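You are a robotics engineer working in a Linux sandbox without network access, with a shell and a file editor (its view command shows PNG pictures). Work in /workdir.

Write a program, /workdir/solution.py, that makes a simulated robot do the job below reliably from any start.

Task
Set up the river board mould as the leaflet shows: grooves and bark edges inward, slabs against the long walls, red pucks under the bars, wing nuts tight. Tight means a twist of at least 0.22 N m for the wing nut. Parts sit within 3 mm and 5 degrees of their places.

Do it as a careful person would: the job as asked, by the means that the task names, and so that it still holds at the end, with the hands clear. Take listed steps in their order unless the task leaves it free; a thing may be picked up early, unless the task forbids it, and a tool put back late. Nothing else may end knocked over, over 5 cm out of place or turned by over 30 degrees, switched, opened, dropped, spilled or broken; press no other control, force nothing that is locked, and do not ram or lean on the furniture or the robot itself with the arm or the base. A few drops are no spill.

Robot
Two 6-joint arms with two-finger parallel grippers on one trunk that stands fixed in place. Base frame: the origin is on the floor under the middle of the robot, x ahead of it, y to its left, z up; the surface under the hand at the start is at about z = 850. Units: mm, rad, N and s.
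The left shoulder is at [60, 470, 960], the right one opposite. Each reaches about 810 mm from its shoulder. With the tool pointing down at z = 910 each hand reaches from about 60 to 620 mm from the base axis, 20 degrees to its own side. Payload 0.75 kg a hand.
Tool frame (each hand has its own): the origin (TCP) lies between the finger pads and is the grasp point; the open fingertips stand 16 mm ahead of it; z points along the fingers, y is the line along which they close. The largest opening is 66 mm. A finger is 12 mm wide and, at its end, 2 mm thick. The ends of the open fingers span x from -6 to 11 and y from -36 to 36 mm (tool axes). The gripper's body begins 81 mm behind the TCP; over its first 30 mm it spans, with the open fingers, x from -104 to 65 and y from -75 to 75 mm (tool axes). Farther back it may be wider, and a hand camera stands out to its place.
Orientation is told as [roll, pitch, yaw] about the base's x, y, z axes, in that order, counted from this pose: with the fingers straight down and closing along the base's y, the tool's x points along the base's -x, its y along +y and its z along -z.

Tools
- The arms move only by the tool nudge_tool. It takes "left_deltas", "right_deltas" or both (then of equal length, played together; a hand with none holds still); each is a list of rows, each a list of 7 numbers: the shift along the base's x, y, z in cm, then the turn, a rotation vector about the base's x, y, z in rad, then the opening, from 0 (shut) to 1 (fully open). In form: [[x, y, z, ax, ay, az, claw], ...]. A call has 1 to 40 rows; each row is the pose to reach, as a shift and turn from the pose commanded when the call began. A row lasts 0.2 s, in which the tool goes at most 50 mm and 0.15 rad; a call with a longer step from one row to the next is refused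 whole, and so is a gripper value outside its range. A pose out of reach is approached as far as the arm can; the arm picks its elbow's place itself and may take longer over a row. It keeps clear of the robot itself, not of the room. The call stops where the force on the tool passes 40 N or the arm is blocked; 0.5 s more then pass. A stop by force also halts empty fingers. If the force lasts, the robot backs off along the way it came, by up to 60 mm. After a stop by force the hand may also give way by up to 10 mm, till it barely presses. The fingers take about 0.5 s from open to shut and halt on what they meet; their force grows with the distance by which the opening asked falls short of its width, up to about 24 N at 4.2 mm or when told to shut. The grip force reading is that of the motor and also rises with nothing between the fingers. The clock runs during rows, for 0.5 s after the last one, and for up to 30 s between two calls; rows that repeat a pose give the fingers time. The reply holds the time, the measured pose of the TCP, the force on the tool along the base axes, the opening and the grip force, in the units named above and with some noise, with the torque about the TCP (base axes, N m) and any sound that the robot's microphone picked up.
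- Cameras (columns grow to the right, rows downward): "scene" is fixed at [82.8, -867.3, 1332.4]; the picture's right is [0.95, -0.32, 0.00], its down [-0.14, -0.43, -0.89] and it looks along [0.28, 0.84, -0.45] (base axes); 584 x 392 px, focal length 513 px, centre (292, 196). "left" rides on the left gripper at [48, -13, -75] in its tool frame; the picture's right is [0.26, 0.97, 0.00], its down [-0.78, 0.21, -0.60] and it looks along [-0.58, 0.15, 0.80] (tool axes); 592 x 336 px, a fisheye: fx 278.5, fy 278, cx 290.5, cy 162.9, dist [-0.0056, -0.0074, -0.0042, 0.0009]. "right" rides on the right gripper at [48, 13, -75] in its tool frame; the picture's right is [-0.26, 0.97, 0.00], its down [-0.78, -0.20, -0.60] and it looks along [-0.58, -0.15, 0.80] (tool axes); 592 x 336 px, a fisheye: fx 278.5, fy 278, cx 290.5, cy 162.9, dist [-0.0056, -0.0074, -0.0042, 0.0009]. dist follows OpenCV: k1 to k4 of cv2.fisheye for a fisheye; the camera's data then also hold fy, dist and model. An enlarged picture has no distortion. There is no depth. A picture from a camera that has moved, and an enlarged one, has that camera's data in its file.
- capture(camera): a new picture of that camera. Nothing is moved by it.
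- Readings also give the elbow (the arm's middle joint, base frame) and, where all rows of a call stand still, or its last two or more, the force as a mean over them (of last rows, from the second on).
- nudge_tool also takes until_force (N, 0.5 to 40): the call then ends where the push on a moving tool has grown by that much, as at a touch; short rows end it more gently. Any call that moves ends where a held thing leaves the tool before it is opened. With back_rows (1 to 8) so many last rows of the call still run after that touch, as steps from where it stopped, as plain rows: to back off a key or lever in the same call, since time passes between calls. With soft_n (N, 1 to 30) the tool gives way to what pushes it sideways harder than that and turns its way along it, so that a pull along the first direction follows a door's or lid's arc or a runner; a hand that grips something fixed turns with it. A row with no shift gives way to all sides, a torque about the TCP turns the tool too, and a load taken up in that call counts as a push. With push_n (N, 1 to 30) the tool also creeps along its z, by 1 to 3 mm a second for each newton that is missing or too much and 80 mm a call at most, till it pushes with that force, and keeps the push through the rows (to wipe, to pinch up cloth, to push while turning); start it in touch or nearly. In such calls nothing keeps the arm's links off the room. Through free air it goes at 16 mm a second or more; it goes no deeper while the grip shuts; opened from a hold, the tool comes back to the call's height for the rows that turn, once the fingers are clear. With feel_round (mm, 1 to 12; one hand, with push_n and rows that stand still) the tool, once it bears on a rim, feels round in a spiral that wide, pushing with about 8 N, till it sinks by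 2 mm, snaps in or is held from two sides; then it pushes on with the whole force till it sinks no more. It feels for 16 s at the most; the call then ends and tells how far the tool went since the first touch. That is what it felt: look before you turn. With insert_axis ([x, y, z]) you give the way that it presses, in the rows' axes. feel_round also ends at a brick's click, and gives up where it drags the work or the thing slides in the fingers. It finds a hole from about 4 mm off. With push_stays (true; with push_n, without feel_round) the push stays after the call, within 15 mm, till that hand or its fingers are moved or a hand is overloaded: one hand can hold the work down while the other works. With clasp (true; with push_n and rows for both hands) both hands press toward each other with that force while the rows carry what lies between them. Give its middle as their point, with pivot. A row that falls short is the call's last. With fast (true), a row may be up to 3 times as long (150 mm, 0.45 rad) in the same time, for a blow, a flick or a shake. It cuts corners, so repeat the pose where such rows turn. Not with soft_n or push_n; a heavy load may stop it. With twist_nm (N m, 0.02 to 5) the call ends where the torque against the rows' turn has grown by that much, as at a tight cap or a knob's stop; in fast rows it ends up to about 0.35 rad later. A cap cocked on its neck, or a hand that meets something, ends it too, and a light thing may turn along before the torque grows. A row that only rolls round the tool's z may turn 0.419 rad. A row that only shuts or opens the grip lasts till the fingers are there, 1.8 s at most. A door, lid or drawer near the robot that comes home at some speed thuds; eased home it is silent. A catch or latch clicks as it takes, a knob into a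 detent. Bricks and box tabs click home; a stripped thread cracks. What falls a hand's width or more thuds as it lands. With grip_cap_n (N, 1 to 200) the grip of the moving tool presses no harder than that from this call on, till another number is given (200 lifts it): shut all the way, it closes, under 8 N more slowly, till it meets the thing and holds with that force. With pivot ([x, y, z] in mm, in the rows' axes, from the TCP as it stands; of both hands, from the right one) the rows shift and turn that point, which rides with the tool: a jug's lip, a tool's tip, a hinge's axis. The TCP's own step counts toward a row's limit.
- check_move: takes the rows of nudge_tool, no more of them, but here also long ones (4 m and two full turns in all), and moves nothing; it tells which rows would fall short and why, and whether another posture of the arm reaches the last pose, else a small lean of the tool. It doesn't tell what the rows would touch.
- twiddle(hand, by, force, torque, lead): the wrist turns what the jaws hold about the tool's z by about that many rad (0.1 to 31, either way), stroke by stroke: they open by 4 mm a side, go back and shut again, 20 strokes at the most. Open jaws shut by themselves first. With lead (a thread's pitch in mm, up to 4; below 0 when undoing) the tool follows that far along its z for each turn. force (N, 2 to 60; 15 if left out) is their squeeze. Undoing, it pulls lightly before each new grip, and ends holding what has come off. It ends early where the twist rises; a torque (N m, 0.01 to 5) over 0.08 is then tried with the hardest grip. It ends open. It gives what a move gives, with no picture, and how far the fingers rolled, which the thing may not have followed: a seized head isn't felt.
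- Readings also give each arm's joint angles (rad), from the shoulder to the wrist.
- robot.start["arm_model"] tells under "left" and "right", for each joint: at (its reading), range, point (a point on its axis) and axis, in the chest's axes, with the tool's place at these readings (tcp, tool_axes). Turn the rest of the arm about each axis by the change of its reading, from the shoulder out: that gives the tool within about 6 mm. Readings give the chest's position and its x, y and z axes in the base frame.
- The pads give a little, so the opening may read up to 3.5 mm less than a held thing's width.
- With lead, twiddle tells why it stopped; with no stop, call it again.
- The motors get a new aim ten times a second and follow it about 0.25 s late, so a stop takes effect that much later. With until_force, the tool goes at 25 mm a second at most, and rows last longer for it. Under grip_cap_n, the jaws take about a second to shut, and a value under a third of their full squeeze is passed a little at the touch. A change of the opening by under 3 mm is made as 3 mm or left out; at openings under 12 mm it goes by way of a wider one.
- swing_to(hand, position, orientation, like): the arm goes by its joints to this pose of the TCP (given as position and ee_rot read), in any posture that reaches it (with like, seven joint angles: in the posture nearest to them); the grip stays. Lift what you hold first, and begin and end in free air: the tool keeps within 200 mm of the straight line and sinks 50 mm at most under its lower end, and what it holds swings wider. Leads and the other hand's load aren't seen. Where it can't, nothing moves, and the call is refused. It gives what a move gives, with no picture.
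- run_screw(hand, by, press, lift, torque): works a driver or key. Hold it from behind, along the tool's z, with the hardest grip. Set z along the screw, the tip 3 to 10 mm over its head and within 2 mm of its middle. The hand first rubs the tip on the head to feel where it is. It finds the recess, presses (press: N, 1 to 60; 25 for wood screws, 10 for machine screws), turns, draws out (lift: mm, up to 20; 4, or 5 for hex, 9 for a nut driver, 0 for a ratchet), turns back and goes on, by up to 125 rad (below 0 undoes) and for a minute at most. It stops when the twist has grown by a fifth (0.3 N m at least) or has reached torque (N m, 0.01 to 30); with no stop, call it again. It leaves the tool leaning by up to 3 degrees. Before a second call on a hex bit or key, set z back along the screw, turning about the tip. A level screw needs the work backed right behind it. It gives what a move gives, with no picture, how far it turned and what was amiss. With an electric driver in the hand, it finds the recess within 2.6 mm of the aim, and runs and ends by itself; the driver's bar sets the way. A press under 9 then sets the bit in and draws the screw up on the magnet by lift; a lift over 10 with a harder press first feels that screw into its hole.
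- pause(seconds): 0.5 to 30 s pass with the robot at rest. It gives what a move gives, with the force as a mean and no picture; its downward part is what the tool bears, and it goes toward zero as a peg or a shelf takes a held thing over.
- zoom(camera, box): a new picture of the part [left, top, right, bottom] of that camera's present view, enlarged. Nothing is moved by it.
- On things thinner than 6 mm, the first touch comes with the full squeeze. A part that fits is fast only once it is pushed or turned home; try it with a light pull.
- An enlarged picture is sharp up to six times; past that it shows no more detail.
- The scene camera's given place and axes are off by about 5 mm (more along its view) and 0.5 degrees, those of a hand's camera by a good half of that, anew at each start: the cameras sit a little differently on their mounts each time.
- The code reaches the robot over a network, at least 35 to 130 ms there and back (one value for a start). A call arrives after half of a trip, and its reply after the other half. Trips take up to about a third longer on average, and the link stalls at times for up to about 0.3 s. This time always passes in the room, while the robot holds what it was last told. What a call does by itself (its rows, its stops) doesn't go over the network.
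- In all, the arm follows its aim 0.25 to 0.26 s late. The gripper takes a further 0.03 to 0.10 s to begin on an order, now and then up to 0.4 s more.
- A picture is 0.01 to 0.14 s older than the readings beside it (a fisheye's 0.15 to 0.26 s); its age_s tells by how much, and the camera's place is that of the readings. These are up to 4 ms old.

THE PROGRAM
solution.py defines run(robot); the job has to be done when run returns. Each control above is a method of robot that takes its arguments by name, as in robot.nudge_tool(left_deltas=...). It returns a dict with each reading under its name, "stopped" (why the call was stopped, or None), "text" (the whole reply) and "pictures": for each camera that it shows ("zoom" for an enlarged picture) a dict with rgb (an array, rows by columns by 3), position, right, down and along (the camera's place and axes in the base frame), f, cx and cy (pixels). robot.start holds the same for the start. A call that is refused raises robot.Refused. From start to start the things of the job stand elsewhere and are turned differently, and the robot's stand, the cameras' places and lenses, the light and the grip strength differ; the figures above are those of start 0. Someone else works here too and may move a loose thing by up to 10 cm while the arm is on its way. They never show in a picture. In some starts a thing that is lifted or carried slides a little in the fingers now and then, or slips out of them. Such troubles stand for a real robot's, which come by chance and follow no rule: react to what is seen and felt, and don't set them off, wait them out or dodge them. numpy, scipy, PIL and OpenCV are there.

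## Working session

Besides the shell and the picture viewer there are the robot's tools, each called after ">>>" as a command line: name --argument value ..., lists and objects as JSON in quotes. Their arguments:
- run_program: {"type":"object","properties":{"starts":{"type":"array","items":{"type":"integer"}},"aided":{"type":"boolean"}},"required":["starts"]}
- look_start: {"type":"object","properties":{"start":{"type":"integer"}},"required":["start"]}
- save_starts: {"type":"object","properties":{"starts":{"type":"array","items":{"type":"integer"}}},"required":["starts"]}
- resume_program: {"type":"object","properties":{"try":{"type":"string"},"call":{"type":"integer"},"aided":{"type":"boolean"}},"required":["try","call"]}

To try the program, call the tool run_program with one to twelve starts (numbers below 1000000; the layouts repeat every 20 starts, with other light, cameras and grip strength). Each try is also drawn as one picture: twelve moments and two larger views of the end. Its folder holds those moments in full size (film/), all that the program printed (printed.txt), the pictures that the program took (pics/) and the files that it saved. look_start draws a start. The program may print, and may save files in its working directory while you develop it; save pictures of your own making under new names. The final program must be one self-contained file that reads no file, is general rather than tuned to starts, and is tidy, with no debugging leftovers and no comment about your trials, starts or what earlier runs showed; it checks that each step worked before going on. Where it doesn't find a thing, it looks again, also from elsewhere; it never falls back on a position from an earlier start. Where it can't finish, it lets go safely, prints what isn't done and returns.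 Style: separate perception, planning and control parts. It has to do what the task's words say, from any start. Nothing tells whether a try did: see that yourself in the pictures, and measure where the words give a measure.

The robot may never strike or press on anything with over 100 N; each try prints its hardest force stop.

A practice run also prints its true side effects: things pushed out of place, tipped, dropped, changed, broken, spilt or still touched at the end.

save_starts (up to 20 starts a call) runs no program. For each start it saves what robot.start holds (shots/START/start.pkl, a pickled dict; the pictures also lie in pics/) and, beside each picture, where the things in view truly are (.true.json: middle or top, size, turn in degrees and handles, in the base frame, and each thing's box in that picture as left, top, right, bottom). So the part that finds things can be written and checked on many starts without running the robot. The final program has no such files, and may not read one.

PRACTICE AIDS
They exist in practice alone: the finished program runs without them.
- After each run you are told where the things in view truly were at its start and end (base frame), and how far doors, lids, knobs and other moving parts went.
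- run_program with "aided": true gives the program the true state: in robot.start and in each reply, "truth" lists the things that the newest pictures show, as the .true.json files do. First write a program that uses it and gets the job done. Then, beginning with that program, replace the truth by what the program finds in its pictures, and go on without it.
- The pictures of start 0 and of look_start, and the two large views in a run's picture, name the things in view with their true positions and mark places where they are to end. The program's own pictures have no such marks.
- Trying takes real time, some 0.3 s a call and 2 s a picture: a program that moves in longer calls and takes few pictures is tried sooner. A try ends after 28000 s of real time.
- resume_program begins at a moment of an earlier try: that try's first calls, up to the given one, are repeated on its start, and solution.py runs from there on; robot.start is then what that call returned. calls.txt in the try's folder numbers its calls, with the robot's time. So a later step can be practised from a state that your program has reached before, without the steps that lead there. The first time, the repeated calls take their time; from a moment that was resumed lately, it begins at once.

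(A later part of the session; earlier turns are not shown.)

```bash
cd /workdir; cat src/o_job.py src/n_nuts.py
```

```text
from n_nuts import *
# ======================================================================================
# The job
# ======================================================================================

MOST_SETBACKS = 14


class Unfinished(Exception):
    """The job can't be taken any further."""


class Job:
    def __init__(self, robot):
        self.scene, self.steps = Scene(robot.start), leaflet()
        self.arms = [Arm(robot, self.scene, hand) for hand in self.scene.hands]
        self.worker = self.finder = None

    def begin(self):
        survey = Survey(self.scene, self.arms)
        survey.run()
        self.worker = Worker(self.scene, self.arms, survey.plate)
        self.finder = Finder(self.worker)

    def occupant(self, place):
        return next((part for part in self.scene.parts if part.place is place), None)

    def adopt(self, part, places):
        """Take a part that was found again as placed, if it lies in a vacant place."""
        for place in places:
            if place.kind is part.kind and not self.occupant(place):
                step = misplacement(self.worker.plate.T, part, place)
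                step[:3] -= place.offset * np.clip(step[:3] @ place.offset / max(place.offset @ place.offset, 1), 0, 1.3)
                if norm(step[:3]) < 3 and norm(step[3:]) < (5 if part.shape.radius > 50 else 12) * DEG:
                    self.scene.fix(part, self.worker.plate, place, part.T, WAYS[part.kind].play)

    def bring(self, vacant):
        """Make one move that takes a part to, or nearer to, one of the vacant places."""
        kind = vacant[0].kind
        vacant = [place for place in vacant if place.kind is kind]
        if not any(part.kind is kind and not part.place for part in self.scene.parts):
            if not any(self.finder.sweep(kind, len(vacant), attempt) for attempt in range(3)):
                raise Unfinished(f'no {kind.name} was found')
        move = Planner(self.scene, self.worker.plate, kind, vacant).next_move()
        if move is None:
            raise Lost(next(part for part in self.scene.parts if part.kind is kind and not part.place))
        trace('=== move', move.part.name, move.hand.name, 'place' if move.place else 'stop', round(move.cost, 1), move.point, 'lean', round(np.arccos(-(move.part.T @ move.grasp)[2, 2]) / DEG))
        try:
            self.worker.pick(move)
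            self.worker.put(move.place, move.stopover)
        except Setback:
            move.part.setbacks += 1
            raise

    def advance(self, places):
        """Do the next thing that a step of the leaflet still needs. Returns False if it needs nothing."""
        mould = self.worker.plate.T
        for part in filter(None, map(self.occupant, places)):
            if part.kind in (ASH_SLAB, WALNUT_SLAB) and slab_gaps(mould, part).max() > 1.7:
                self.worker.push(part)
                return True
            if part.kind is PUCK and norm(misplacement(mould, part, part.place)[:2]) > 1.8:
                self.scene.free(part)
            if part.kind is NUT and not part.tight:
                Screwing(self.worker, part).run()
                return True
        vacant = [place for place in places if not self.occupant(place)]
        if vacant:
            self.bring(vacant)
        return bool(vacant)

    def recover(self, setback, places):
        """Get the hands empty and clear after a setback, and find what was lost."""
        worker, lost = self.worker, setback.part if isinstance(setback, Lost) else None
        worker.jostled(1.5)
        for arm in self.arms:
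            if not arm.parked:
                arm.relax()
        arm = worker.loaded_arm()
        if arm:
            part = arm.hand.part
            if arm.hand.opening < 1:
                worker.drop(arm)
                lost = part
            else:
                arm.rise(worker.hover_height(arm, arm.hand.tool, None, 15))
                if worker.holds(arm) and worker.observe(arm, part, 3):
                    worker.put(None, stopovers(worker.plate.T, part, worker.relief(), worker.relief(placed_only=True)))
                    return
                worker.put_back(arm)
                lost = part
        for arm in self.arms:
            if not arm.parked:
                arm.rise(worker.hover_height(arm, arm.hand.tool, None, 15))
        if lost in self.scene.parts:
            found = self.finder.refind(lost)
            if found:
                self.adopt(found, places)

    def complete(self, places):
        setback, setbacks = None, 0
        for _ in range(60):
            checkpoint('s', (self, places, setback))
            try:
                if setback:
                    self.recover(setback, places)
                    setback = None
                elif not self.advance(places):
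                    return
            except Setback as new:
                trace('!!! SETBACK', new)
                setback, setbacks = new, setbacks + 1
                if setbacks > MOST_SETBACKS:
                    break
        raise Unfinished(f'the {places[0].kind.name}s would not go in place')
from m_refind import *
# ======================================================================================
# Control 5: running the wing nuts down, with the fingers as a fork round the hub
# ======================================================================================

PITCH, MOST_STROKES = 1.25, 24
TOUCH_TWIST, TIGHT_TWIST = 0.25, 0.55
FORK_GAP, FORK_CLEAR = 22.0, 53.0
FORK_POINT, NUT_POINT = np.array([0.0, 0.0, 9.0]), np.array([0.0, 0.0, 16.0])
STROKE_END, WINGS_FREE, WINGS_DRIVEN = 1.9, 0.15, 0.8


def wing_angle(hand, angles, nut):
    """By how much a nut's wings are behind the tool's x, for a tool that turns clockwise."""
    return wrap(heading(nut.T[:3, 0]) - heading(hand.tool_at(angles)[:3, 0]), np.pi)


def fork_angles(hand, nut):
    """The joint angles at which a stroke on a nut starts, and their cost. The last joint's axis passes
    through the nut as steeply as it can, and the wings stand clear of the fingers."""
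    leans, point = np.arange(0, 30, 1.0) * DEG, apply(nut.T, NUT_POINT)
    R = rot_z(heading(point - hand.chain.shoulder)) @ axis_turns(1, -leans) @ TOOL_DOWN
    angles = hand.angles_for(pose(point - R @ FORK_POINT, R))
    costs = strain(hand.chain, angles) + 25 * leans ** 2
    best = angles[costs.argmin()]
    best[5] = wrap(best[5] + WINGS_FREE - wing_angle(hand, best, nut) + 1.1, np.pi) - 1.1
    return best, costs.min()


class Screwing:
    """Half a turn at each stroke: the fingers close to a fork and roll, then open and roll back."""

    def __init__(self, worker, nut):
        self.worker, self.nut = worker, nut
        self.hand = min(worker.arms, key=lambda hand: fork_angles(hand, nut)[1])
        self.arm = worker.arms[self.hand]

    @property
    def start(self):
        return self.hand.tool_at(fork_angles(self.hand, self.nut)[0])

    @property
    def height(self):
        """How far the nut is over its seat."""
        return misplacement(self.worker.plate.T, self.nut, self.nut.place)[2]

    def approach(self):
        worker, arm = self.worker, self.arm
        worker.travel(arm, worker.hover(arm, self.start, FORK_CLEAR, 15), FORK_CLEAR)
        if not worker.observe(arm, self.nut, 0.3):
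            raise Lost(self.nut)
        arm.through([self.start])

    def pull(self):
        """Turn on in small steps till the twist at rest is well over what counts as tight."""
        for _ in range(14):
            if self.arm.twist > TIGHT_TWIST or self.hand.angles[5] > self.hand.chain.limits[1, 5] - 0.15:
                break
            self.arm.roll(0.08)
            trace('      pull', round(self.hand.angles[5], 3), round(self.arm.twist, 2))
        return self.arm.twist > TIGHT_TWIST

    def stroke(self):
        """Returns whether the nut has come tight."""
        arm, hand, nut = self.arm, self.hand, self.nut
        miss = arm.misses(self.start, FORK_POINT)
        if norm(miss[:2]) > 2 or abs(miss[2]) > 3 or abs(wing_angle(hand, hand.angles, nut) - WINGS_FREE) > 0.3:
            arm.home_in(self.start, 1.5, FORK_POINT[None], 2.5, 3)
        driven_from = hand.angles[5] + WINGS_DRIVEN - wing_angle(hand, hand.angles, nut)
        arm.claw = FORK_GAP / FULL_OPENING
        stopped = arm.roll(STROKE_END - hand.angles[5], 0.39 if self.height > 1.6 else 0.18, wait=2, twist_nm=TOUCH_TWIST)
        tight = stopped and self.height < 2 and self.pull()
        turn = max(hand.angles[5] - driven_from, 0)
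        nut.T = lifted(nut.T @ pose(R=rot_z(-turn)), -min(turn * PITCH / (2 * np.pi), max(self.height, 0)))
        self.worker.scene.loosen(nut, spread([0, 0, 0.4], [0, 0, 8]))
        arm.claw = FORK_CLEAR / FULL_OPENING
        arm.roll(-0.4 if tight else fork_angles(hand, nut)[0][5] - hand.angles[5], wait=2)
        trace('   stroke', stopped, tight, round(turn, 2), round(self.height, 2))
        return tight

    def run(self):
        self.approach()
        for _ in range(MOST_STROKES):
            tight = self.stroke()
            if tight or not self.worker.observe(self.arm, self.nut, 0):
                self.arm.rise(45)
                self.worker.jostled(1)
                if not self.worker.observe(self.arm, self.nut, 0.3):
                    raise Lost(self.nut)
                self.nut.tight = tight and self.height < 1.2
                if self.nut.tight:
                    return
                self.approach()
        raise Setback('a nut does not run down')
```

```bash
cd /workdir; cat src/l_work.py
```

```text
from k_survey import *
# ======================================================================================
# Control 3: looking, travelling, picking up and putting down
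# ======================================================================================


class Lost(Setback):
    """A part isn't where it was thought to be."""

    def __init__(self, part):
        super().__init__(f'lost a {part.name}')
        self.part = part

    def __reduce__(self):  # dev
        return Lost, (self.part,)  # dev


def squared_up(grip, point, closing):
    """A part's pose in the tool's frame once the pads have turned it square and centred it."""
    closing, point = grip[:3, :3] @ closing, apply(grip, point)
    return shifted(turned(grip, rot_between(closing, EY * np.sign(closing[1])), point), -EY * point[1])


def slack(part, size):
    """The covariance and pivot of a step that a part may have made, in the fingers or on what it stands on."""
    if part.hand:
        turns = [0.4 if part.kind is LONG else 0.1, 1.5 if part.shape.radius > 50 else 3, 0.1]
        return spread(np.array([1.2, 0.03, 1.2]) * size, np.array(turns) * size), TIP
    return spread([size, size, 0], [0, 0, size * 50 / part.shape.radius]), apply(part.T, part.shape.centre)


def slips(part):
    """Larger steps that a part is apt to make, in its own frame: turns and slides in the fingers, or a nut's spin."""
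    if part.hand:
        swings = np.array([0, 6, -6, 12, -12, 20, -20]) * (1 if part.shape.radius > 50 else 2)
        turns = [rot(np.array([roll, swing, 0]) * DEG) for swing in swings for roll in ((0, 7, -7, 14, -14) if part.kind is LONG else (0,))]
        grips = [turned(part.grip, R, TIP) for R in turns] + [shifted(part.grip, step) for step in box_corners((-5, 0, 5), (0,), (0, 5))]
        return inv(part.grip) @ np.array(grips)
    return pose(R=axis_turns(2, np.arange(0, 180, 9 if part.kind is NUT and part.T[2, 2] > 0.9 else 180) * DEG))


class Worker:
    def __init__(self, scene, arms, plate):
        self.scene, self.arms, self.plate = scene, {arm.hand: arm for arm in arms}, plate
        self.taken_at, self.taken_width = None, 0

    def relief(self, placed_only=False):
        return Relief(self.plate.T, [p for p in self.scene.parts if p.place or p is self.plate or not (p.hand or placed_only)])

    def jostled(self, size):
        """Allow for the mould's having been pushed by about size mm."""
        self.scene.loosen(self.plate, *slack(self.plate, size))
        for part in self.scene.parts:
            if part.place:
                self.scene.loosen(part, *slack(part, min(size / 4, 0.3)))

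    def loaded_arm(self):
        return next((arm for arm in self.arms.values() if arm.hand.part), None)

    def fitted(self, shot, part):
        """A fit without the other parts that the shot doesn't bear out, and the support of each."""
        fit = self.scene.fit(shot, fingers=shot.opening > 5, wide=True)
        supports = {p: evenly_supported(fit, twin) for p, twin in fit.twins.items() if fit.support(twin)[1] >= 12}
        astray = [p for p, support in supports.items() if support < 0.25 and p is not part]
        if astray:
            fit = self.scene.fit(shot, [p for p in fit.twins if p not in astray], shot.opening > 5, True)
        trace('   fit', shot.hand.name, np.round(fit.support(), 2), fit.strayed()[:6] * [1, 1, 1, 57, 57, 57], [f'{p.name} {s:.2f}' for p, s in supports.items()])
        return fit, evenly_supported(fit, fit.twins[part]) if part in fit.twins else 0.0

    def likeliest_slip(self, shot, part, T):
        """The slip from the pose T after which the shot bears a part out best."""
        steps, others, supports = slips(part), [p for p in self.scene.parts if p is not part], []
        covariance, pivot = slack(part, 1.5)
        axes = own_axes(part.hand.tool) @ lever(pivot, part.grip[:3, 3]) if part.hand else lever(pivot, part.at)
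        for step in steps:
            body = Body(part.name, part.shape, T @ step)
            fit = Fit([shot], [body], [body], axes @ covariance @ axes.T + spread(0.2, 0.1), others).settle((5, 2))
            supports.append(evenly_supported(fit, body))
        trace('   slips', np.round(supports, 2))
        return steps[np.argmax(supports)]

    def observe(self, arm, part, size, points=None):
        """Learn from a picture of a part that may have moved by about size mm. Where that doesn't
        fit, wider steps and slips are tried. Returns whether the part was seen."""
        corners = apply(part.T, part.shape.corners)
        shot = arm.shoot(corners if points is None else np.vstack([corners, points]), 110)
        before, grip, was, best = self.scene.catch_up(shot), part.grip, part.T, None
        for size, slipped in [(size, False), *[(2, True)] * (len(slips(part)) > 1), (4, False)]:
            step = self.likeliest_slip(shot, part, best[0].twins.get(part, part).T) if slipped else np.eye(4)
            self.scene.covariance, part.T, part.grip = before.copy(), was @ step, grip @ step if part.hand else None
            self.scene.loosen(part, *slack(part, size))
            if size > 3:
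                self.scene.loosen_hand(arm.hand, spread(0.8, 0.2))
            fit, support = self.fitted(shot, part)
            if best is None or support > best[1] + 0.1:
                best = fit, support, self.scene.covariance, part.T, part.grip
            if best[1] > (0.6 if slipped or part.kind is NUT else 0.66):
                break
        fit, support, self.scene.covariance, part.T, part.grip = best
        if support > 0.4:
            self.scene.accept(fit)
            trace('   saw', part.name, round(support, 2), step_between(was, part.T) * [1, 1, 1, 57, 57, 57])
        snapshot(shot.refresh(), self.scene.parts + shot.screens, 'see')
        return support > 0.4

    def travel(self, arm, goal, opening=None, gap=22):
        """Go over everything to the joint angles goal, once the other arm is out of the way."""
        relief = self.relief()
        for other in self.arms.values():
            if other is not arm and not other.parked:
                self.park(other)
        arm.claw = arm.claw if opening is None else opening / FULL_OPENING
        arm.glide(route(arm.hand, relief, goal, tool_cloud(arm.hand, opening), gap), 0.55 if arm.hand.part else 0.75, hold=2)

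    def park(self, arm):
        arm.glide(route(arm.hand, self.relief(), arm.parking, tool_cloud(arm.hand)))
        arm.parked = True

    def hover_height(self, arm, tool, opening, gap):
        return max(self.relief().rise(apply(tool, tool_cloud(arm.hand, opening)), 9), 0) + gap

    def hover(self, arm, tool, opening, gap):
        """The joint angles at which the tool is clear of everything, over the given pose."""
        return raised_angles(arm.hand, arm.hand.angles_for(tool), self.hover_height(arm, tool, opening, gap))

    def pick(self, move):
        arm, hand, part = self.arms[move.hand], move.hand, move.part
        small = part.shape.radius < 50
        self.travel(arm, self.hover(arm, part.T @ move.grasp, move.opening, 22), move.opening)
        expected = part.T
        if not self.observe(arm, part, 0.7):
            raise Lost(part)
        if norm(step_between(expected, part.T) * np.repeat([1, part.shape.radius * bool(part.kind.period)], 3)) > 6:
            raise Setback('the part lies otherwise than planned for')
        tool = part.T @ turned(move.grasp, rot_z(0 if part.kind.period else -step_between(expected, part.T)[5]), np.zeros(3))
        height = self.hover_height(arm, tool, move.opening, 12)
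        arm.home_in(hand.tool_at(self.hover(arm, tool, move.opening, 12)), 2.5, height=7, tries=4)
        arm.through([lifted(tool, 1)])
        if arm.misses(tool, TIP)[2] < -9:
            raise Setback('the fingers are blocked')
        arm.home_in(tool, 1.2 if small else 2.0, height=1.5 if small else 2.5, tries=5)
        if part.kind is WASHER and self.relief().rise(apply(tool, gripper_clouds(round(move.opening))[0]), 0) > -1:
            arm.dip(3)
        skew = np.arcsin(min(norm(np.cross(part.T[:3, :3] @ move.closing, hand.tool[:3, 1])), 1)) / DEG
        arm.set_opening(0)
        trace('   shut', hand.opening, move.width, 'skew', round(skew, 1))
        if abs(hand.opening - move.width + 0.5) > 3.5:
            arm.set_opening(move.opening)
            self.scene.loosen(part, *slack(part, 3))
            raise Setback('the fingers missed')
        self.scene.attach(part, hand, squared_up(inv(hand.tool) @ part.T, move.point, move.closing))
        self.scene.loosen(part, spread([1 + skew / 15, 0.4, 1 + skew / 6], [(1.5 if small else 0.4) + skew / 5, 1 + skew / 10, 1.5 if small else 0.4]), TIP)
        arm.bearing, self.taken_at, self.taken_width = True, hand.tool, hand.opening
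        arm.rise(height + 10)
        self.check_load(arm, 1)

    def holds(self, arm):
        return abs(arm.hand.opening - self.taken_width) < 5

    def check_load(self, arm, slip, points=None):
        """See how the held part sits, as it may have slid in the fingers."""
        part = arm.hand.part
        if not self.holds(arm) or not self.observe(arm, part, slip, points):
            raise Lost(part)

    def put(self, place, stopovers=None):
        """Put the held part in its place, or else down in one of the given poses."""
        arm = self.loaded_arm()
        hand, part = arm.hand, arm.hand.part
        way, entry = WAYS[part.kind], place.entry if place else 10
        T, cost = best_release(hand, self.relief(), place.poses(self.plate.T) if place else alike(part.kind, stopovers).reshape(-1, 4, 4), entry + 5)
        trace('   release cost', cost)
        if not np.isfinite(cost):
            raise Setback('the grip does not suit the place')
        local = inv(self.plate.T) @ T
        targets = apply(lifted(T, entry), way.keys)
        over = hand.tool_at(self.hover(arm, T @ inv(part.grip), None, 18))
        if place:
            over = lookout(hand, over, targets)
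        self.travel(arm, self.hover(arm, over, None, max(0, 18 + self.relief().rise(apply(over, tool_cloud(hand)), 9))))
        self.check_load(arm, 1, targets)
        if place and part.kind is not PUCK:
            self.lead_in(arm, place, local)
        else:
            tool = lifted(self.plate.T @ local, 4) @ inv(part.grip)
            arm.through([hand.tool_at(self.hover(arm, tool, None, 10)), lifted(tool, 3)])
            self.check_load(arm, 0.3)
            arm.home_in(lifted(self.plate.T @ local, 3) @ inv(part.grip), way.tolerance if place else 2.5, apply(part.grip, way.keys), 2, 8)
        self.set_down(arm, local)
        self.let_go(arm, place, local)

    def sinking(self, arm, T):
        """How far both ends of the held part are below where they would be at the pose T."""
        part = arm.hand.part
        misses = arm.misses(T @ inv(part.grip), apply(part.grip, WAYS[part.kind].keys))
        trace('      misses', misses.ravel())
        return misses[:, 2].min()

    def lead_in(self, arm, place, local):
        """Start the held part into its place."""
        hand, part, way = arm.hand, arm.hand.part, WAYS[arm.hand.part.kind]

        def entry():
            return lifted(self.plate.T @ local, place.entry)

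        def tool(row, signs):
            return way.pose(entry(), row, *signs) @ inv(part.grip)

        choices = sorted(itertools.product((1, -1), repeat=2), key=lambda signs: strain(hand.chain, hand.angles_for(tool(way.start, signs))))
        for attempt in range(5):
            signs = choices[attempt // 2]
            arm.through([hand.tool_at(self.hover(arm, tool(way.start, signs), None, 6)), lifted(tool(way.start, signs), 2)])
            self.check_load(arm, 0.3)
            arm.home_in(tool(way.start, signs), way.tolerance, apply(part.grip, way.keys), tries=8)
            if len(way.steps):
                self.wedge_in(arm, way, functools.partial(tool, signs=signs))
            else:
                self.peg_in(arm, entry())
            self.jostled(0.7)
            self.check_load(arm, 1)
            if self.sinking(arm, entry()) > (8 if len(way.steps) else 3):
                return
            arm.relax()
            arm.rise(max(self.sinking(arm, entry()), 0) + 12)
            self.check_load(arm, 1)
        raise Setback('found no way in')

    def peg_in(self, arm, entry):
        """Press the held part lightly on the studs, and rub it round on them if it doesn't sink."""
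        arm.dip((4 if arm.hand.part.kind is WASHER else 6) - self.sinking(arm, entry))
        if 2 < self.sinking(arm, entry) < 4.5:
            arm.dip(4)
        if arm.hand.part.kind is NUT:
            arm.through([turned(arm.hand.tool_at(arm.aim), rot_z(-30 * DEG), entry[:3, 3])], 0.5, free=False)
        if self.sinking(arm, entry) < 4.5:
            pressed = arm.hand.tool_at(arm.aim)
            arm.through([*shifted(pressed, np.array(SPIRAL)), lifted(pressed, -2)], 0.06, free=False, hold=2)

    def wedge_in(self, arm, way, tool):
        """Dip one corner of the held part into the gap, slide it up to the sides, and level it."""
        row = way.start
        for step in way.steps:
            if step[2:].any():
                row = row + step
                arm.through([tool(row)], 0.08, free=False)
            else:
                row = row + unit(step) * arm.slide(unit((tool(row + step) - tool(row))[:3, 3]), norm(step))

    def set_down(self, arm, local):
        """Lower the held part straight down to the height of the pose local in the mould's frame, or as
        far as the fingers can go with it."""
        hand, part, T = arm.hand, arm.hand.part, self.plate.T @ local
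        T = stepped(T, step_between(T, part.T) * [1, 1, 0, 0, 0, 1])
        fingers = apply(T @ inv(part.grip), gripper_clouds(round(hand.opening + 7))[0])
        T = lifted(T, np.clip(self.relief().rise(fingers, 1.5) + 1, 0, 8))
        arm.through([T @ inv(part.grip)], 0.15, free=False)
        arm.bearing = False
        for depth in (0, 3, 6, 9):
            arm.through([lifted(T, -depth - 1) @ inv(part.grip)], 0.1, free=False)
            if self.sinking(arm, T) > -1.5:
                return
            self.check_load(arm, 1)
            if self.sinking(arm, T) > -1.5:
                return
        raise Setback('the part does not go down')

    def let_go(self, arm, place, local):
        hand, part = arm.hand, arm.hand.part
        arm.relax()
        self.scene.detach(part)
        self.scene.set_level(part, self.plate.T @ local)
        self.jostled(0.4)
        if place:
            play, T = WAYS[part.kind].play, self.plate.T @ local
            T = T if part.shape.radius > 50 else pose(T[:3, 3], part.T[:3, :3])
            self.scene.fix(part, self.plate, place, part.T if play > 1 else T, play)
        arm.set_opening(hand.opening + 7)
        arm.rise(self.hover_height(arm, hand.tool, None, 25))
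        if not self.observe(arm, part, 0 if place else 1.5):
            raise Lost(part)
        trace('   placed', step_between(local, inv(self.plate.T) @ part.T) * [1, 1, 1, 57, 57, 57])

    def put_back(self, arm):
        """Let go of a part whose pose in the fingers isn't known, low over the spot that it was taken from."""
        hand, part = arm.hand, arm.hand.part
        tool = lifted(self.taken_at, 3 if part.shape.radius > 50 else 9)
        self.travel(arm, self.hover(arm, tool, None, 30), gap=22 + part.shape.radius / 4)
        arm.home_in(hand.tool_at(self.hover(arm, tool, None, 30)), 4, height=10, tries=2)
        arm.through([tool], 0.1)
        self.drop(arm)

    def drop(self, arm):
        """Open the fingers and take it that the hand is empty."""
        self.scene.detach(arm.hand.part)
        arm.bearing = False
        arm.set_opening(max(arm.hand.opening + 8, 14))
        arm.rise(50)

    def push(self, slab):
        """Push a slab towards its long wall, with shut fingers at its bark."""
        plan = plan_push(self.scene.hands, self.relief(), self.plate.T, slab)
        if plan is None:
            raise Setback('no hand reaches the bark')
        hand, tool, direction, gap, away = plan
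        arm, grip = self.arms[hand], inv(slab.T) @ tool
        self.travel(arm, self.hover(arm, tool, 0, 22), 0)
        if not self.observe(arm, slab, 0.3):
            raise Lost(slab)
        tool = slab.T @ grip
        arm.home_in(hand.tool_at(self.hover(arm, tool, 0, 10)), 2.5, height=7, tries=4)
        arm.through([tool])
        arm.home_in(tool, 2.5, height=2.5, tries=3)
        origin = hand.tool[:3, 3]
        arm.slide(direction, gap + away + 4, lag=5.5, first=gap + away - 6)
        pushed = (hand.tool[:3, 3] - origin) @ direction
        arm.through([shifted(hand.tool, -4 * direction)])
        arm.rise(self.hover_height(arm, hand.tool, None, 30))
        self.scene.fix(slab, self.plate, slab.place, self.plate.T @ shifted(slab.place.T, slab.place.offset / SLAB_GAP * np.clip(gap + away - 6 - pushed, 0.3, gap)), 1.5)
        self.jostled(1.2)
        if not self.observe(arm, slab, 1):
            raise Lost(slab)
        trace('   pushed', pushed, slab_gaps(self.plate.T, slab))
```

```bash
cd /workdir; cat src/j_motion.py src/m_refind.py src/k_survey.py
```

```text
from i_plan import *
# ======================================================================================
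# Control 1: moving one arm and taking its pictures
# ======================================================================================

DEAD_BAND = np.array([3.0, 17.0, 4.0, 3.0, 6.0, 3.0]) * 1e-3
SLACK = np.array([0.6, 1.0, 1.0, 1.5, 1.5, 2.0]) * 1e-3
OWN_SAG = np.array([0.0, 2.8, 1.5, 0.0, 7.0, 0.0]) * 1e-3
COMPLIANCE = np.array([8.5, 10.0, 5.0, 8.0, 10.0, 10.0]) * 1e-3
MOST_ROWS = 40


class Setback(Exception):
    """A step didn't work, and has to be planned anew."""


def row_lengths(chain, path):
    """The steps along a path of joint angles, as shares of what one row may do."""
    poses = chain.forward(np.array(path))
    turns = Rotation.from_matrix(poses[1:, :3, :3] @ np.swapaxes(poses[:-1, :3, :3], 1, 2)).magnitude()
    rolls = ~np.diff(path, axis=0)[:, :5].any(1)
    return np.maximum(np.linalg.norm(np.diff(poses[:, :3, 3], axis=0), axis=1) / 50, turns / np.where(rolls, 0.41, 0.15))


def paced(chain, path, speed):
    """Rows of joint angles along a path, easing in and out. Speed is the share of a row's limit."""
    travelled = np.r_[0, np.cumsum(row_lengths(chain, path) + 1e-6)]
    for count in itertools.count(1):
        pace = np.minimum(np.minimum(np.arange(count), np.arange(count)[::-1]) + 1, 3)
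        if pace.max() / pace.sum() * travelled[-1] <= speed:
            stations = np.cumsum(pace) / pace.sum() * travelled[-1]
            return np.array([np.interp(stations, travelled, column) for column in path.T]).T


class Arm:
    """The joints rest anywhere within a dead band round their command, so the command leads
    each joint by the band on the side that it is to move to. It also makes up for a load that it bears."""

    def __init__(self, robot, scene, hand):
        self.robot, self.scene, self.hand, self.chain = robot, scene, hand, hand.chain
        self.bias, self.claw, self.bearing, self.reply, self.parked = np.zeros(6), 1.0, False, robot.start, False
        self.resync()

    def offsets(self, angles):
        """By how much the command has to differ from the angles at which the arm is to rest."""
        return self.bias - self.hand.own_torques(angles) * OWN_SAG - self.hand.load_torques(angles) * COMPLIANCE * self.bearing

    def resync(self):
        """Guess the command from where the arm rests."""
        self.aim, self.side, self.doubt = self.hand.angles, np.zeros(6), 0.005 ** 2
        self.command = self.aim + self.offsets(self.aim)

    def take(self, reply):
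        self.reply = reply
        for hand in self.scene.hands:
            hand.read(reply)
        self.scene.follow_hands()
        return reply['stopped']

    def send(self, commands, **options):
        """Play commanded joint angles as rows. Returns whether a stop that the options ask for came."""
        self.parked, path = False, np.array([self.command, *commands])
        poses = self.chain.forward(path)
        poses = [poses[0]] + [blend(A, B, share) for A, B, length in zip(poses, poses[1:], row_lengths(self.chain, path))
                              for share in np.linspace(0, 1, int(length * 1.03) + 2)[1:]]
        for first in range(0, len(poses) - 1, MOST_ROWS):
            deltas = [[*(step_between(poses[first], T) * np.repeat([0.1, 1], 3)).tolist(), float(self.claw)]
                      for T in poses[first + 1:first + 1 + MOST_ROWS]]
            if self.take(self.robot.nudge_tool(**{self.hand.name + '_deltas': deltas}, **options)):
                self.resync()
                if not options:
                    raise Setback(self.reply['stopped'])
                return True
        self.command = path[-1]
        record(self)
        return False

    def follow(self, rows, free=True, hold=1, **options):
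        """Lead the joints through rows of wanted angles. A free move teaches the arm its bias and
        ends in the middle of the dead band, where nothing creeps. Other moves go on from the last aim."""
        rows = np.array(rows)
        turning = start = self.hand.angles if free else self.aim
        offsets, leads = self.offsets(rows), []
        for row in rows:
            moving = np.abs(row - turning) > SLACK
            self.side, turning = np.where(moving, np.sign(row - turning), self.side), np.where(moving, row, turning)
            leads.append(DEAD_BAND * self.side)
        commands = list(rows + offsets + leads)
        if self.send(commands + commands[-1:] * hold + [commands[-1] - 0.8 * leads[-1]] * free, **options):
            return True
        self.aim = rows[-1]
        if free:
            self.doubt += (0.003 * norm(rows[-1] - start)) ** 2 + 0.001 ** 2
            gain = self.doubt / (self.doubt + 0.003 ** 2)
            learned = gain * (rows[-1] - self.hand.angles)
            self.bias, self.doubt = self.bias + learned, self.doubt * (1 - gain)
            self.aim, self.side = rows[-1] - learned + 0.2 * leads[-1], np.zeros(6)
        return False

    def glide(self, path, speed=0.7, **options):
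        """Go along a path of joint angles."""
        path = [self.hand.angles if options.get('free', True) else self.aim, *path]
        dense = np.vstack([np.linspace(a, b, int(norm(b - a) / 0.05) + 2)[:-1] for a, b in zip(path, path[1:])] + path[-1:])
        return self.follow(paced(self.chain, dense, speed), **options)

    def through(self, poses, speed=0.2, **options):
        """Take the tool straight from pose to pose."""
        path, start = [], self.hand.tool if options.get('free', True) else self.hand.tool_at(self.aim)
        for T in poses:
            step = step_between(start, T)
            path += list(stepped(start, np.linspace(0, 1, int(norm(step * np.repeat([1, 150], 3)) / 15) + 2)[1:, None] * step))
            start = T
        return self.glide(self.reachable(np.array(path)), speed, **options)

    def dip(self, depth):
        """Lower the tool by the shoulder alone, which keeps it best in line."""
        self.follow([self.aim + np.eye(6)[1] * depth / norm((self.hand.tool[:3, 3] - self.chain.shoulder)[:2])], free=False, hold=2)

    def roll(self, angle, step=0.39, wait=0, **options):
        """Turn the tool about its own axis by the last joint alone, after so many rows for the fingers."""
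        turns = np.outer(np.r_[np.zeros(wait), np.linspace(0, angle, int(abs(angle) / step) + 2)[1:]], np.eye(6)[5])
        self.aim = self.aim + turns[-1]
        return self.send(self.command + turns, **options)

    def slide(self, direction, most, lag=3.5, first=2.5):
        """Go on in a direction till the tool stays behind its aim, as at a touch. Returns how far the aim went."""
        start, origin = self.hand.tool_at(self.aim), self.hand.tool[:3, 3]
        for way in np.arange(max(first, lag), most + lag + 2.5, 2.5):
            self.through([shifted(start, direction * way)], 0.1, free=False)
            gone = (self.hand.tool[:3, 3] - origin) @ direction
            trace('      slide', way, round(gone, 1))
            if way - gone > lag:
                break
        way = min(way, gone + 1.5)
        self.through([shifted(start, direction * way)], 0.1, free=False)
        return way

    def relax(self):
        """Stop pressing on what the tool touches."""
        self.aim, self.side = self.hand.angles, np.zeros(6)
        self.follow([self.aim], free=False)

    def reachable(self, T):
        """Joint angles for tool poses, kept within the joints' ranges."""
        return np.clip(self.hand.angles + wrap(self.hand.angles_for(T) - self.hand.angles), *self.chain.limits)

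    def rise(self, height, speed=0.2, **options):
        return self.glide(raised_angles(self.hand, np.tile(self.hand.angles, (4, 1)), np.linspace(0, height, 5)[1:]), speed, **options)

    def misses(self, T, points):
        """How far points of the tool are from where they would be with the tool at T."""
        return apply(T, points) - apply(self.hand.tool, points)

    def home_in(self, T, tolerance, points=TIP[None], height=1.5, tries=6):
        """Correct until points of the tool are over their places at the pose T. Returns how far off they stay."""
        for attempt in range(tries + 1):
            misses, turn = self.misses(T, points), norm(step_between(self.hand.tool, T)[3:])
            trace('      home', attempt, misses.ravel(), round(turn / DEG, 1))
            off, slack = np.linalg.norm(misses[:, :2], axis=1).max(), 1 + attempt / tries / 2
            if attempt == tries or (off < tolerance * slack and np.abs(misses[:, 2]).max() < height * slack and turn < 1.2 * DEG * slack):
                return off
            self.follow([self.reachable(T)])

    @property
    def twist(self):
        """The torque with which the tool turns something clockwise about its own axis."""
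        return -np.dot(self.reply[self.hand.name + '_moment'], self.hand.tool[:3, 2])

    def set_opening(self, opening, **options):
        self.claw = np.clip(opening / FULL_OPENING, 0, 1)
        return self.send([self.command] * 2, **options)

    def shoot_wide(self):
        return Shot(self.hand, self.robot.zoom(camera=self.hand.name, box=[100, 0, 492, 220])['pictures']['zoom'])

    def shoot(self, points, least=130):
        """An enlarged picture that shows these points, at least so many pixels to each side."""
        lens, local = self.hand.lens, apply(inv(self.hand.tool @ self.hand.mount), np.atleast_2d(points))
        off_axis = np.arctan2(np.linalg.norm(local[:, :2], axis=1), local[:, 2])
        size = np.array(lens['rgb'].shape[1::-1])
        pixels = np.clip(unit(local[:, :2]) * off_axis[:, None] * lens['f'] + [lens['cx'], lens['cy']],
                         [size[0] * 0.15, 0], [size[0] * 0.85, size[1]])
        middle = (pixels.min(0) + pixels.max(0)) / 2
        half = np.maximum(np.ptp(pixels, axis=0) / 2 + 10, least)
        box = np.r_[np.maximum(middle - half, 0), np.minimum(middle + half, size)]
        reply = self.robot.zoom(camera=self.hand.name, box=box.tolist())
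        return Shot(self.hand, reply['pictures']['zoom'])

    @property
    def parking(self):
        return self.chain.inverse(pose(self.chain.shoulder * [1, 1.02, 1] + [200, 0, 140], TOOL_DOWN))

    def park(self):
        self.glide([self.parking])
        self.parked = True
from l_work import *
# ======================================================================================
# Control 4: looking for parts that have gone astray
# ======================================================================================


def fallen(kind, T, relief):
    """The pose in which a part comes to rest if it is let fall from T."""
    up = np.abs(T[2, :3]).argmax()
    centre = apply(T, kind.shape.centre)
    T = turned(T, rot_between(T[:3, up] * np.sign(T[2, up]), EZ), centre)
    points = apply(T, kind.shape.cloud)
    points[:, 2] = relief.at(points) - (points[:, 2] - points[:, 2].min())
    planes = ConvexHull(np.vstack([points, centre - 900 * EZ]), qhull_options='QJ').equations
    planes = planes[planes[:, 2] > 0.3]
    heights = -(planes[:, :2] @ centre[:2] + planes[:, 3]) / planes[:, 2]
    T = turned(T, rot_between(EZ, planes[heights.argmin(), :3]), centre)
    return lifted(T, relief.rise(apply(T, kind.shape.cloud), 0))


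class Finder:
    def __init__(self, worker):
        self.worker, self.scene, self.plate = worker, worker.scene, worker.plate

    def look(self, target, distance, yaw, arm=None):
        """A wide picture of a point, by the given arm or else by the nearer one."""
        arm = arm or min(self.worker.arms.values(), key=lambda arm: norm(arm.chain.shoulder - target) + 80 * arm.parked)
        goals = viewpoints(arm.hand, target, distance, yaw * DEG)
        if not goals:
            return []
        self.worker.travel(arm, goals[0], FULL_OPENING)
        shot = arm.shoot_wide()
        fit = self.worker.fitted(shot, None)[0]
        if fit.support()[0] > 0.45:
            self.scene.accept(fit)
        snapshot(shot.refresh(), self.scene.parts + shot.screens, 'look')
        return [shot]

    def levels(self, kind, region):
        """The heights that a part may lie on within a region."""
        board = self.plate.at[2] - PLATE_HEIGHT
        low, high = region.min(0), region.max(0)
        heights = self.worker.relief().at(box_corners(np.linspace(low[0], high[0], 40), np.linspace(low[1], high[1], 40), (0,)))
        mould = [self.plate.at[2] + z for z in (0, SLAB_HEIGHT, LONG_WALL[2], BAR_TOP, TABLE_TOP)]
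        return [board + h for h in kind.heights] + [z for z in mould if (np.abs(heights - z) < 1.5).mean() > 0.004]

    def take_in(self, bodies, kind, shots):
        parts = [Part(kind, body.T) for body in bodies]
        for part in parts:
            self.scene.add(part, resting_spread(part))
            trace('   found', part.name, part.at, heading(part.T[:3, 0]) / DEG, part.T[:3, 2])
        for shot in shots if parts else []:
            fit = self.worker.fitted(shot, parts[0])[0]
            if fit.support()[0] > 0.45:
                self.scene.accept(fit)
        return parts

    def where_it_fell(self, kind, T, shots):
        """The best of the poses that a part may have come to after a fall from T, if the shots bear it out."""
        relief, random, results = self.worker.relief(), np.random.default_rng(0), []
        for scatter in np.linspace(0, 1, 24):
            step = random.normal(size=6) * scatter * [10, 10, 0, 0, 0, 8 / kind.shape.radius]
            rolled = turned(T, rot(T[:3, 0] * random.choice([0, 0, 0, 1, -1]) * np.pi / 2), apply(T, kind.shape.centre))
            results.append(tried(kind, fallen(kind, stepped(rolled, step), relief), shots, self.scene.parts, 3))
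        return max(results, key=lambda result: result[0])

    def refind(self, lost):
        """Look for a part round where it was last known to be. Returns it, or None."""
        kind, centre = lost.kind, apply(lost.T, lost.shape.centre)
        self.scene.remove(lost)
        centre[2] = self.worker.relief().at(centre) + 10
        region = np.c_[circle(135, 16, centre[:2]), np.zeros(16)]
        shots, distance = [], 330 if kind.shape.radius > 50 else 260
        for looks in ([(0, 0, 0), (0, 0, 80)], [(60, 70, 0), (-70, 60, -70), (-60, -70, 0), (70, -60, 70)]):
            shots += [shot for x, y, yaw in looks for shot in self.look(centre + [x, y, 0], distance, yaw)]
            shots = [shot.refresh() for shot in shots]
            results = [(tried(kind, body.T, shots, self.scene.parts, 1)[0], body)
                       for body in seek(kind, shots, region, self.levels(kind, region), list(self.scene.parts), 1)]
            if not results or results[0][0] < 0.75:
                results.append(self.where_it_fell(kind, lost.T, shots))
            support, body = max(results, key=lambda result: result[0])
            trace('   refind', [round(r[0], 2) for r in results])
            if support > (0.7 if len(looks) == 2 else 0.55):
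                part = self.take_in([body], kind, shots)[0]
                part.setbacks = lost.setbacks
                return part
        return None

    def sweep(self, kind, count, attempt):
        """Look over the whole board for so many more parts of a kind."""
        shots = []
        for arm in reversed(self.worker.arms.values()):
            for x, y, distance, yaw in BOARD_LOOKS[arm.hand.name]:
                shots += self.look(apply(self.plate.T, (x + 30 * attempt, y - 25 * attempt, 0)), distance - 40, yaw + 25 * attempt, arm)
            region = apply(self.plate.T, box_corners((-720, 560), (-130, 260), (0,)))
            bodies = seek(kind, [shot.refresh() for shot in shots], region, self.levels(kind, region), list(self.scene.parts), count)
            if self.take_in(bodies, kind, shots):
                return True
        return False
from j_motion import *
# ======================================================================================
# Control 2: the first look round
# ======================================================================================

FIRST_LOOKS = [(400, -40, 0), (400, -20, 80), (470, -120, 0), (400, 60, 30), (330, -100, -30)]
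BOARD_LOOKS = {'right': [(130, 190, 300, 45), (300, 140, 300, 0), (420, 150, 260, 0), (430, 10, 260, 0), (400, 30, 280, -70),
                         (270, -20, 320, 0)],
               'left': [(0, 0, 320, 0), (-20, 20, 300, -80), (-60, 190, 300, -50), (-270, 170, 320, 0), (-240, 0, 320, 0),
                        (-350, 60, 320, -80), (-460, -20, 320, 0), (-480, 170, 320, 0), (-600, 60, 320, 0), (-560, 80, 320, 75)]}
SEARCH_ORDER = [LONG, CLAMP, WALNUT_SLAB, ASH_SLAB, PUCK, END, WASHER, NUT]


class Survey:
    def __init__(self, scene, arms):
        self.scene, self.arms, self.shots = scene, arms, []
        self.plate = None

    def look(self, arm, target, distance, yaw):
        arm.glide(viewpoints(arm.hand, target, distance, yaw * DEG)[:1], hold=2)
        self.shots.append(arm.shoot_wide())
        learn(self.scene, self.shots[-1], [], fingers=True)

    def refreshed(self):
        return [shot.refresh() for shot in self.shots]

    def settle_on_plate(self, shots):
        for shot in shots:
            if len(Edges(shot.refresh(), [self.plate])) > 120:
                self.scene.accept(self.scene.fit(shot, wide=True), trust=False)
                learn(self.scene, shot)

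    def run(self):
        left, right = self.arms
        left.park()
        for count, (x, y, yaw) in enumerate(FIRST_LOOKS, 1):
            self.look(right, np.array([x, y, TABLE_Z + 20]), 320, yaw)
            if count >= 3:
                score, T = find_plate(self.refreshed())
                trace('plate', score, T[:3, 3], heading(T[:3, 0]) / DEG)
                if score > 0.5:
                    break
        self.plate = self.scene.add(Part(BASE_PLATE, T), spread([25, 25, 0.02], [0.02, 0.02, 5]))
        self.settle_on_plate(self.shots)
        for arm in (right, left):
            for x, y, distance, yaw in BOARD_LOOKS[arm.hand.name]:
                self.look(arm, apply(self.plate.T, (x, y, -10)), distance, yaw)
                self.settle_on_plate(self.shots[-1:])
            arm.park()
        self.find_parts()

    def find_parts(self):
        board = self.plate.at[2] - PLATE_HEIGHT
        for kind in SEARCH_ORDER:
            xs, ys = ((-720, 490), (-110, 260)) if kind is END else BOARD
            region = apply(self.plate.T, box_corners(xs, ys, (0,)))
            for body in seek(kind, self.refreshed(), region, [board + h for h in kind.heights], list(self.scene.parts), kind.count):
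                part = Part(kind, body.T)
                self.scene.add(part, resting_spread(part))
            if kind in (ASH_SLAB, WASHER):
                for shot in self.shots:
                    learn(self.scene, shot)
```

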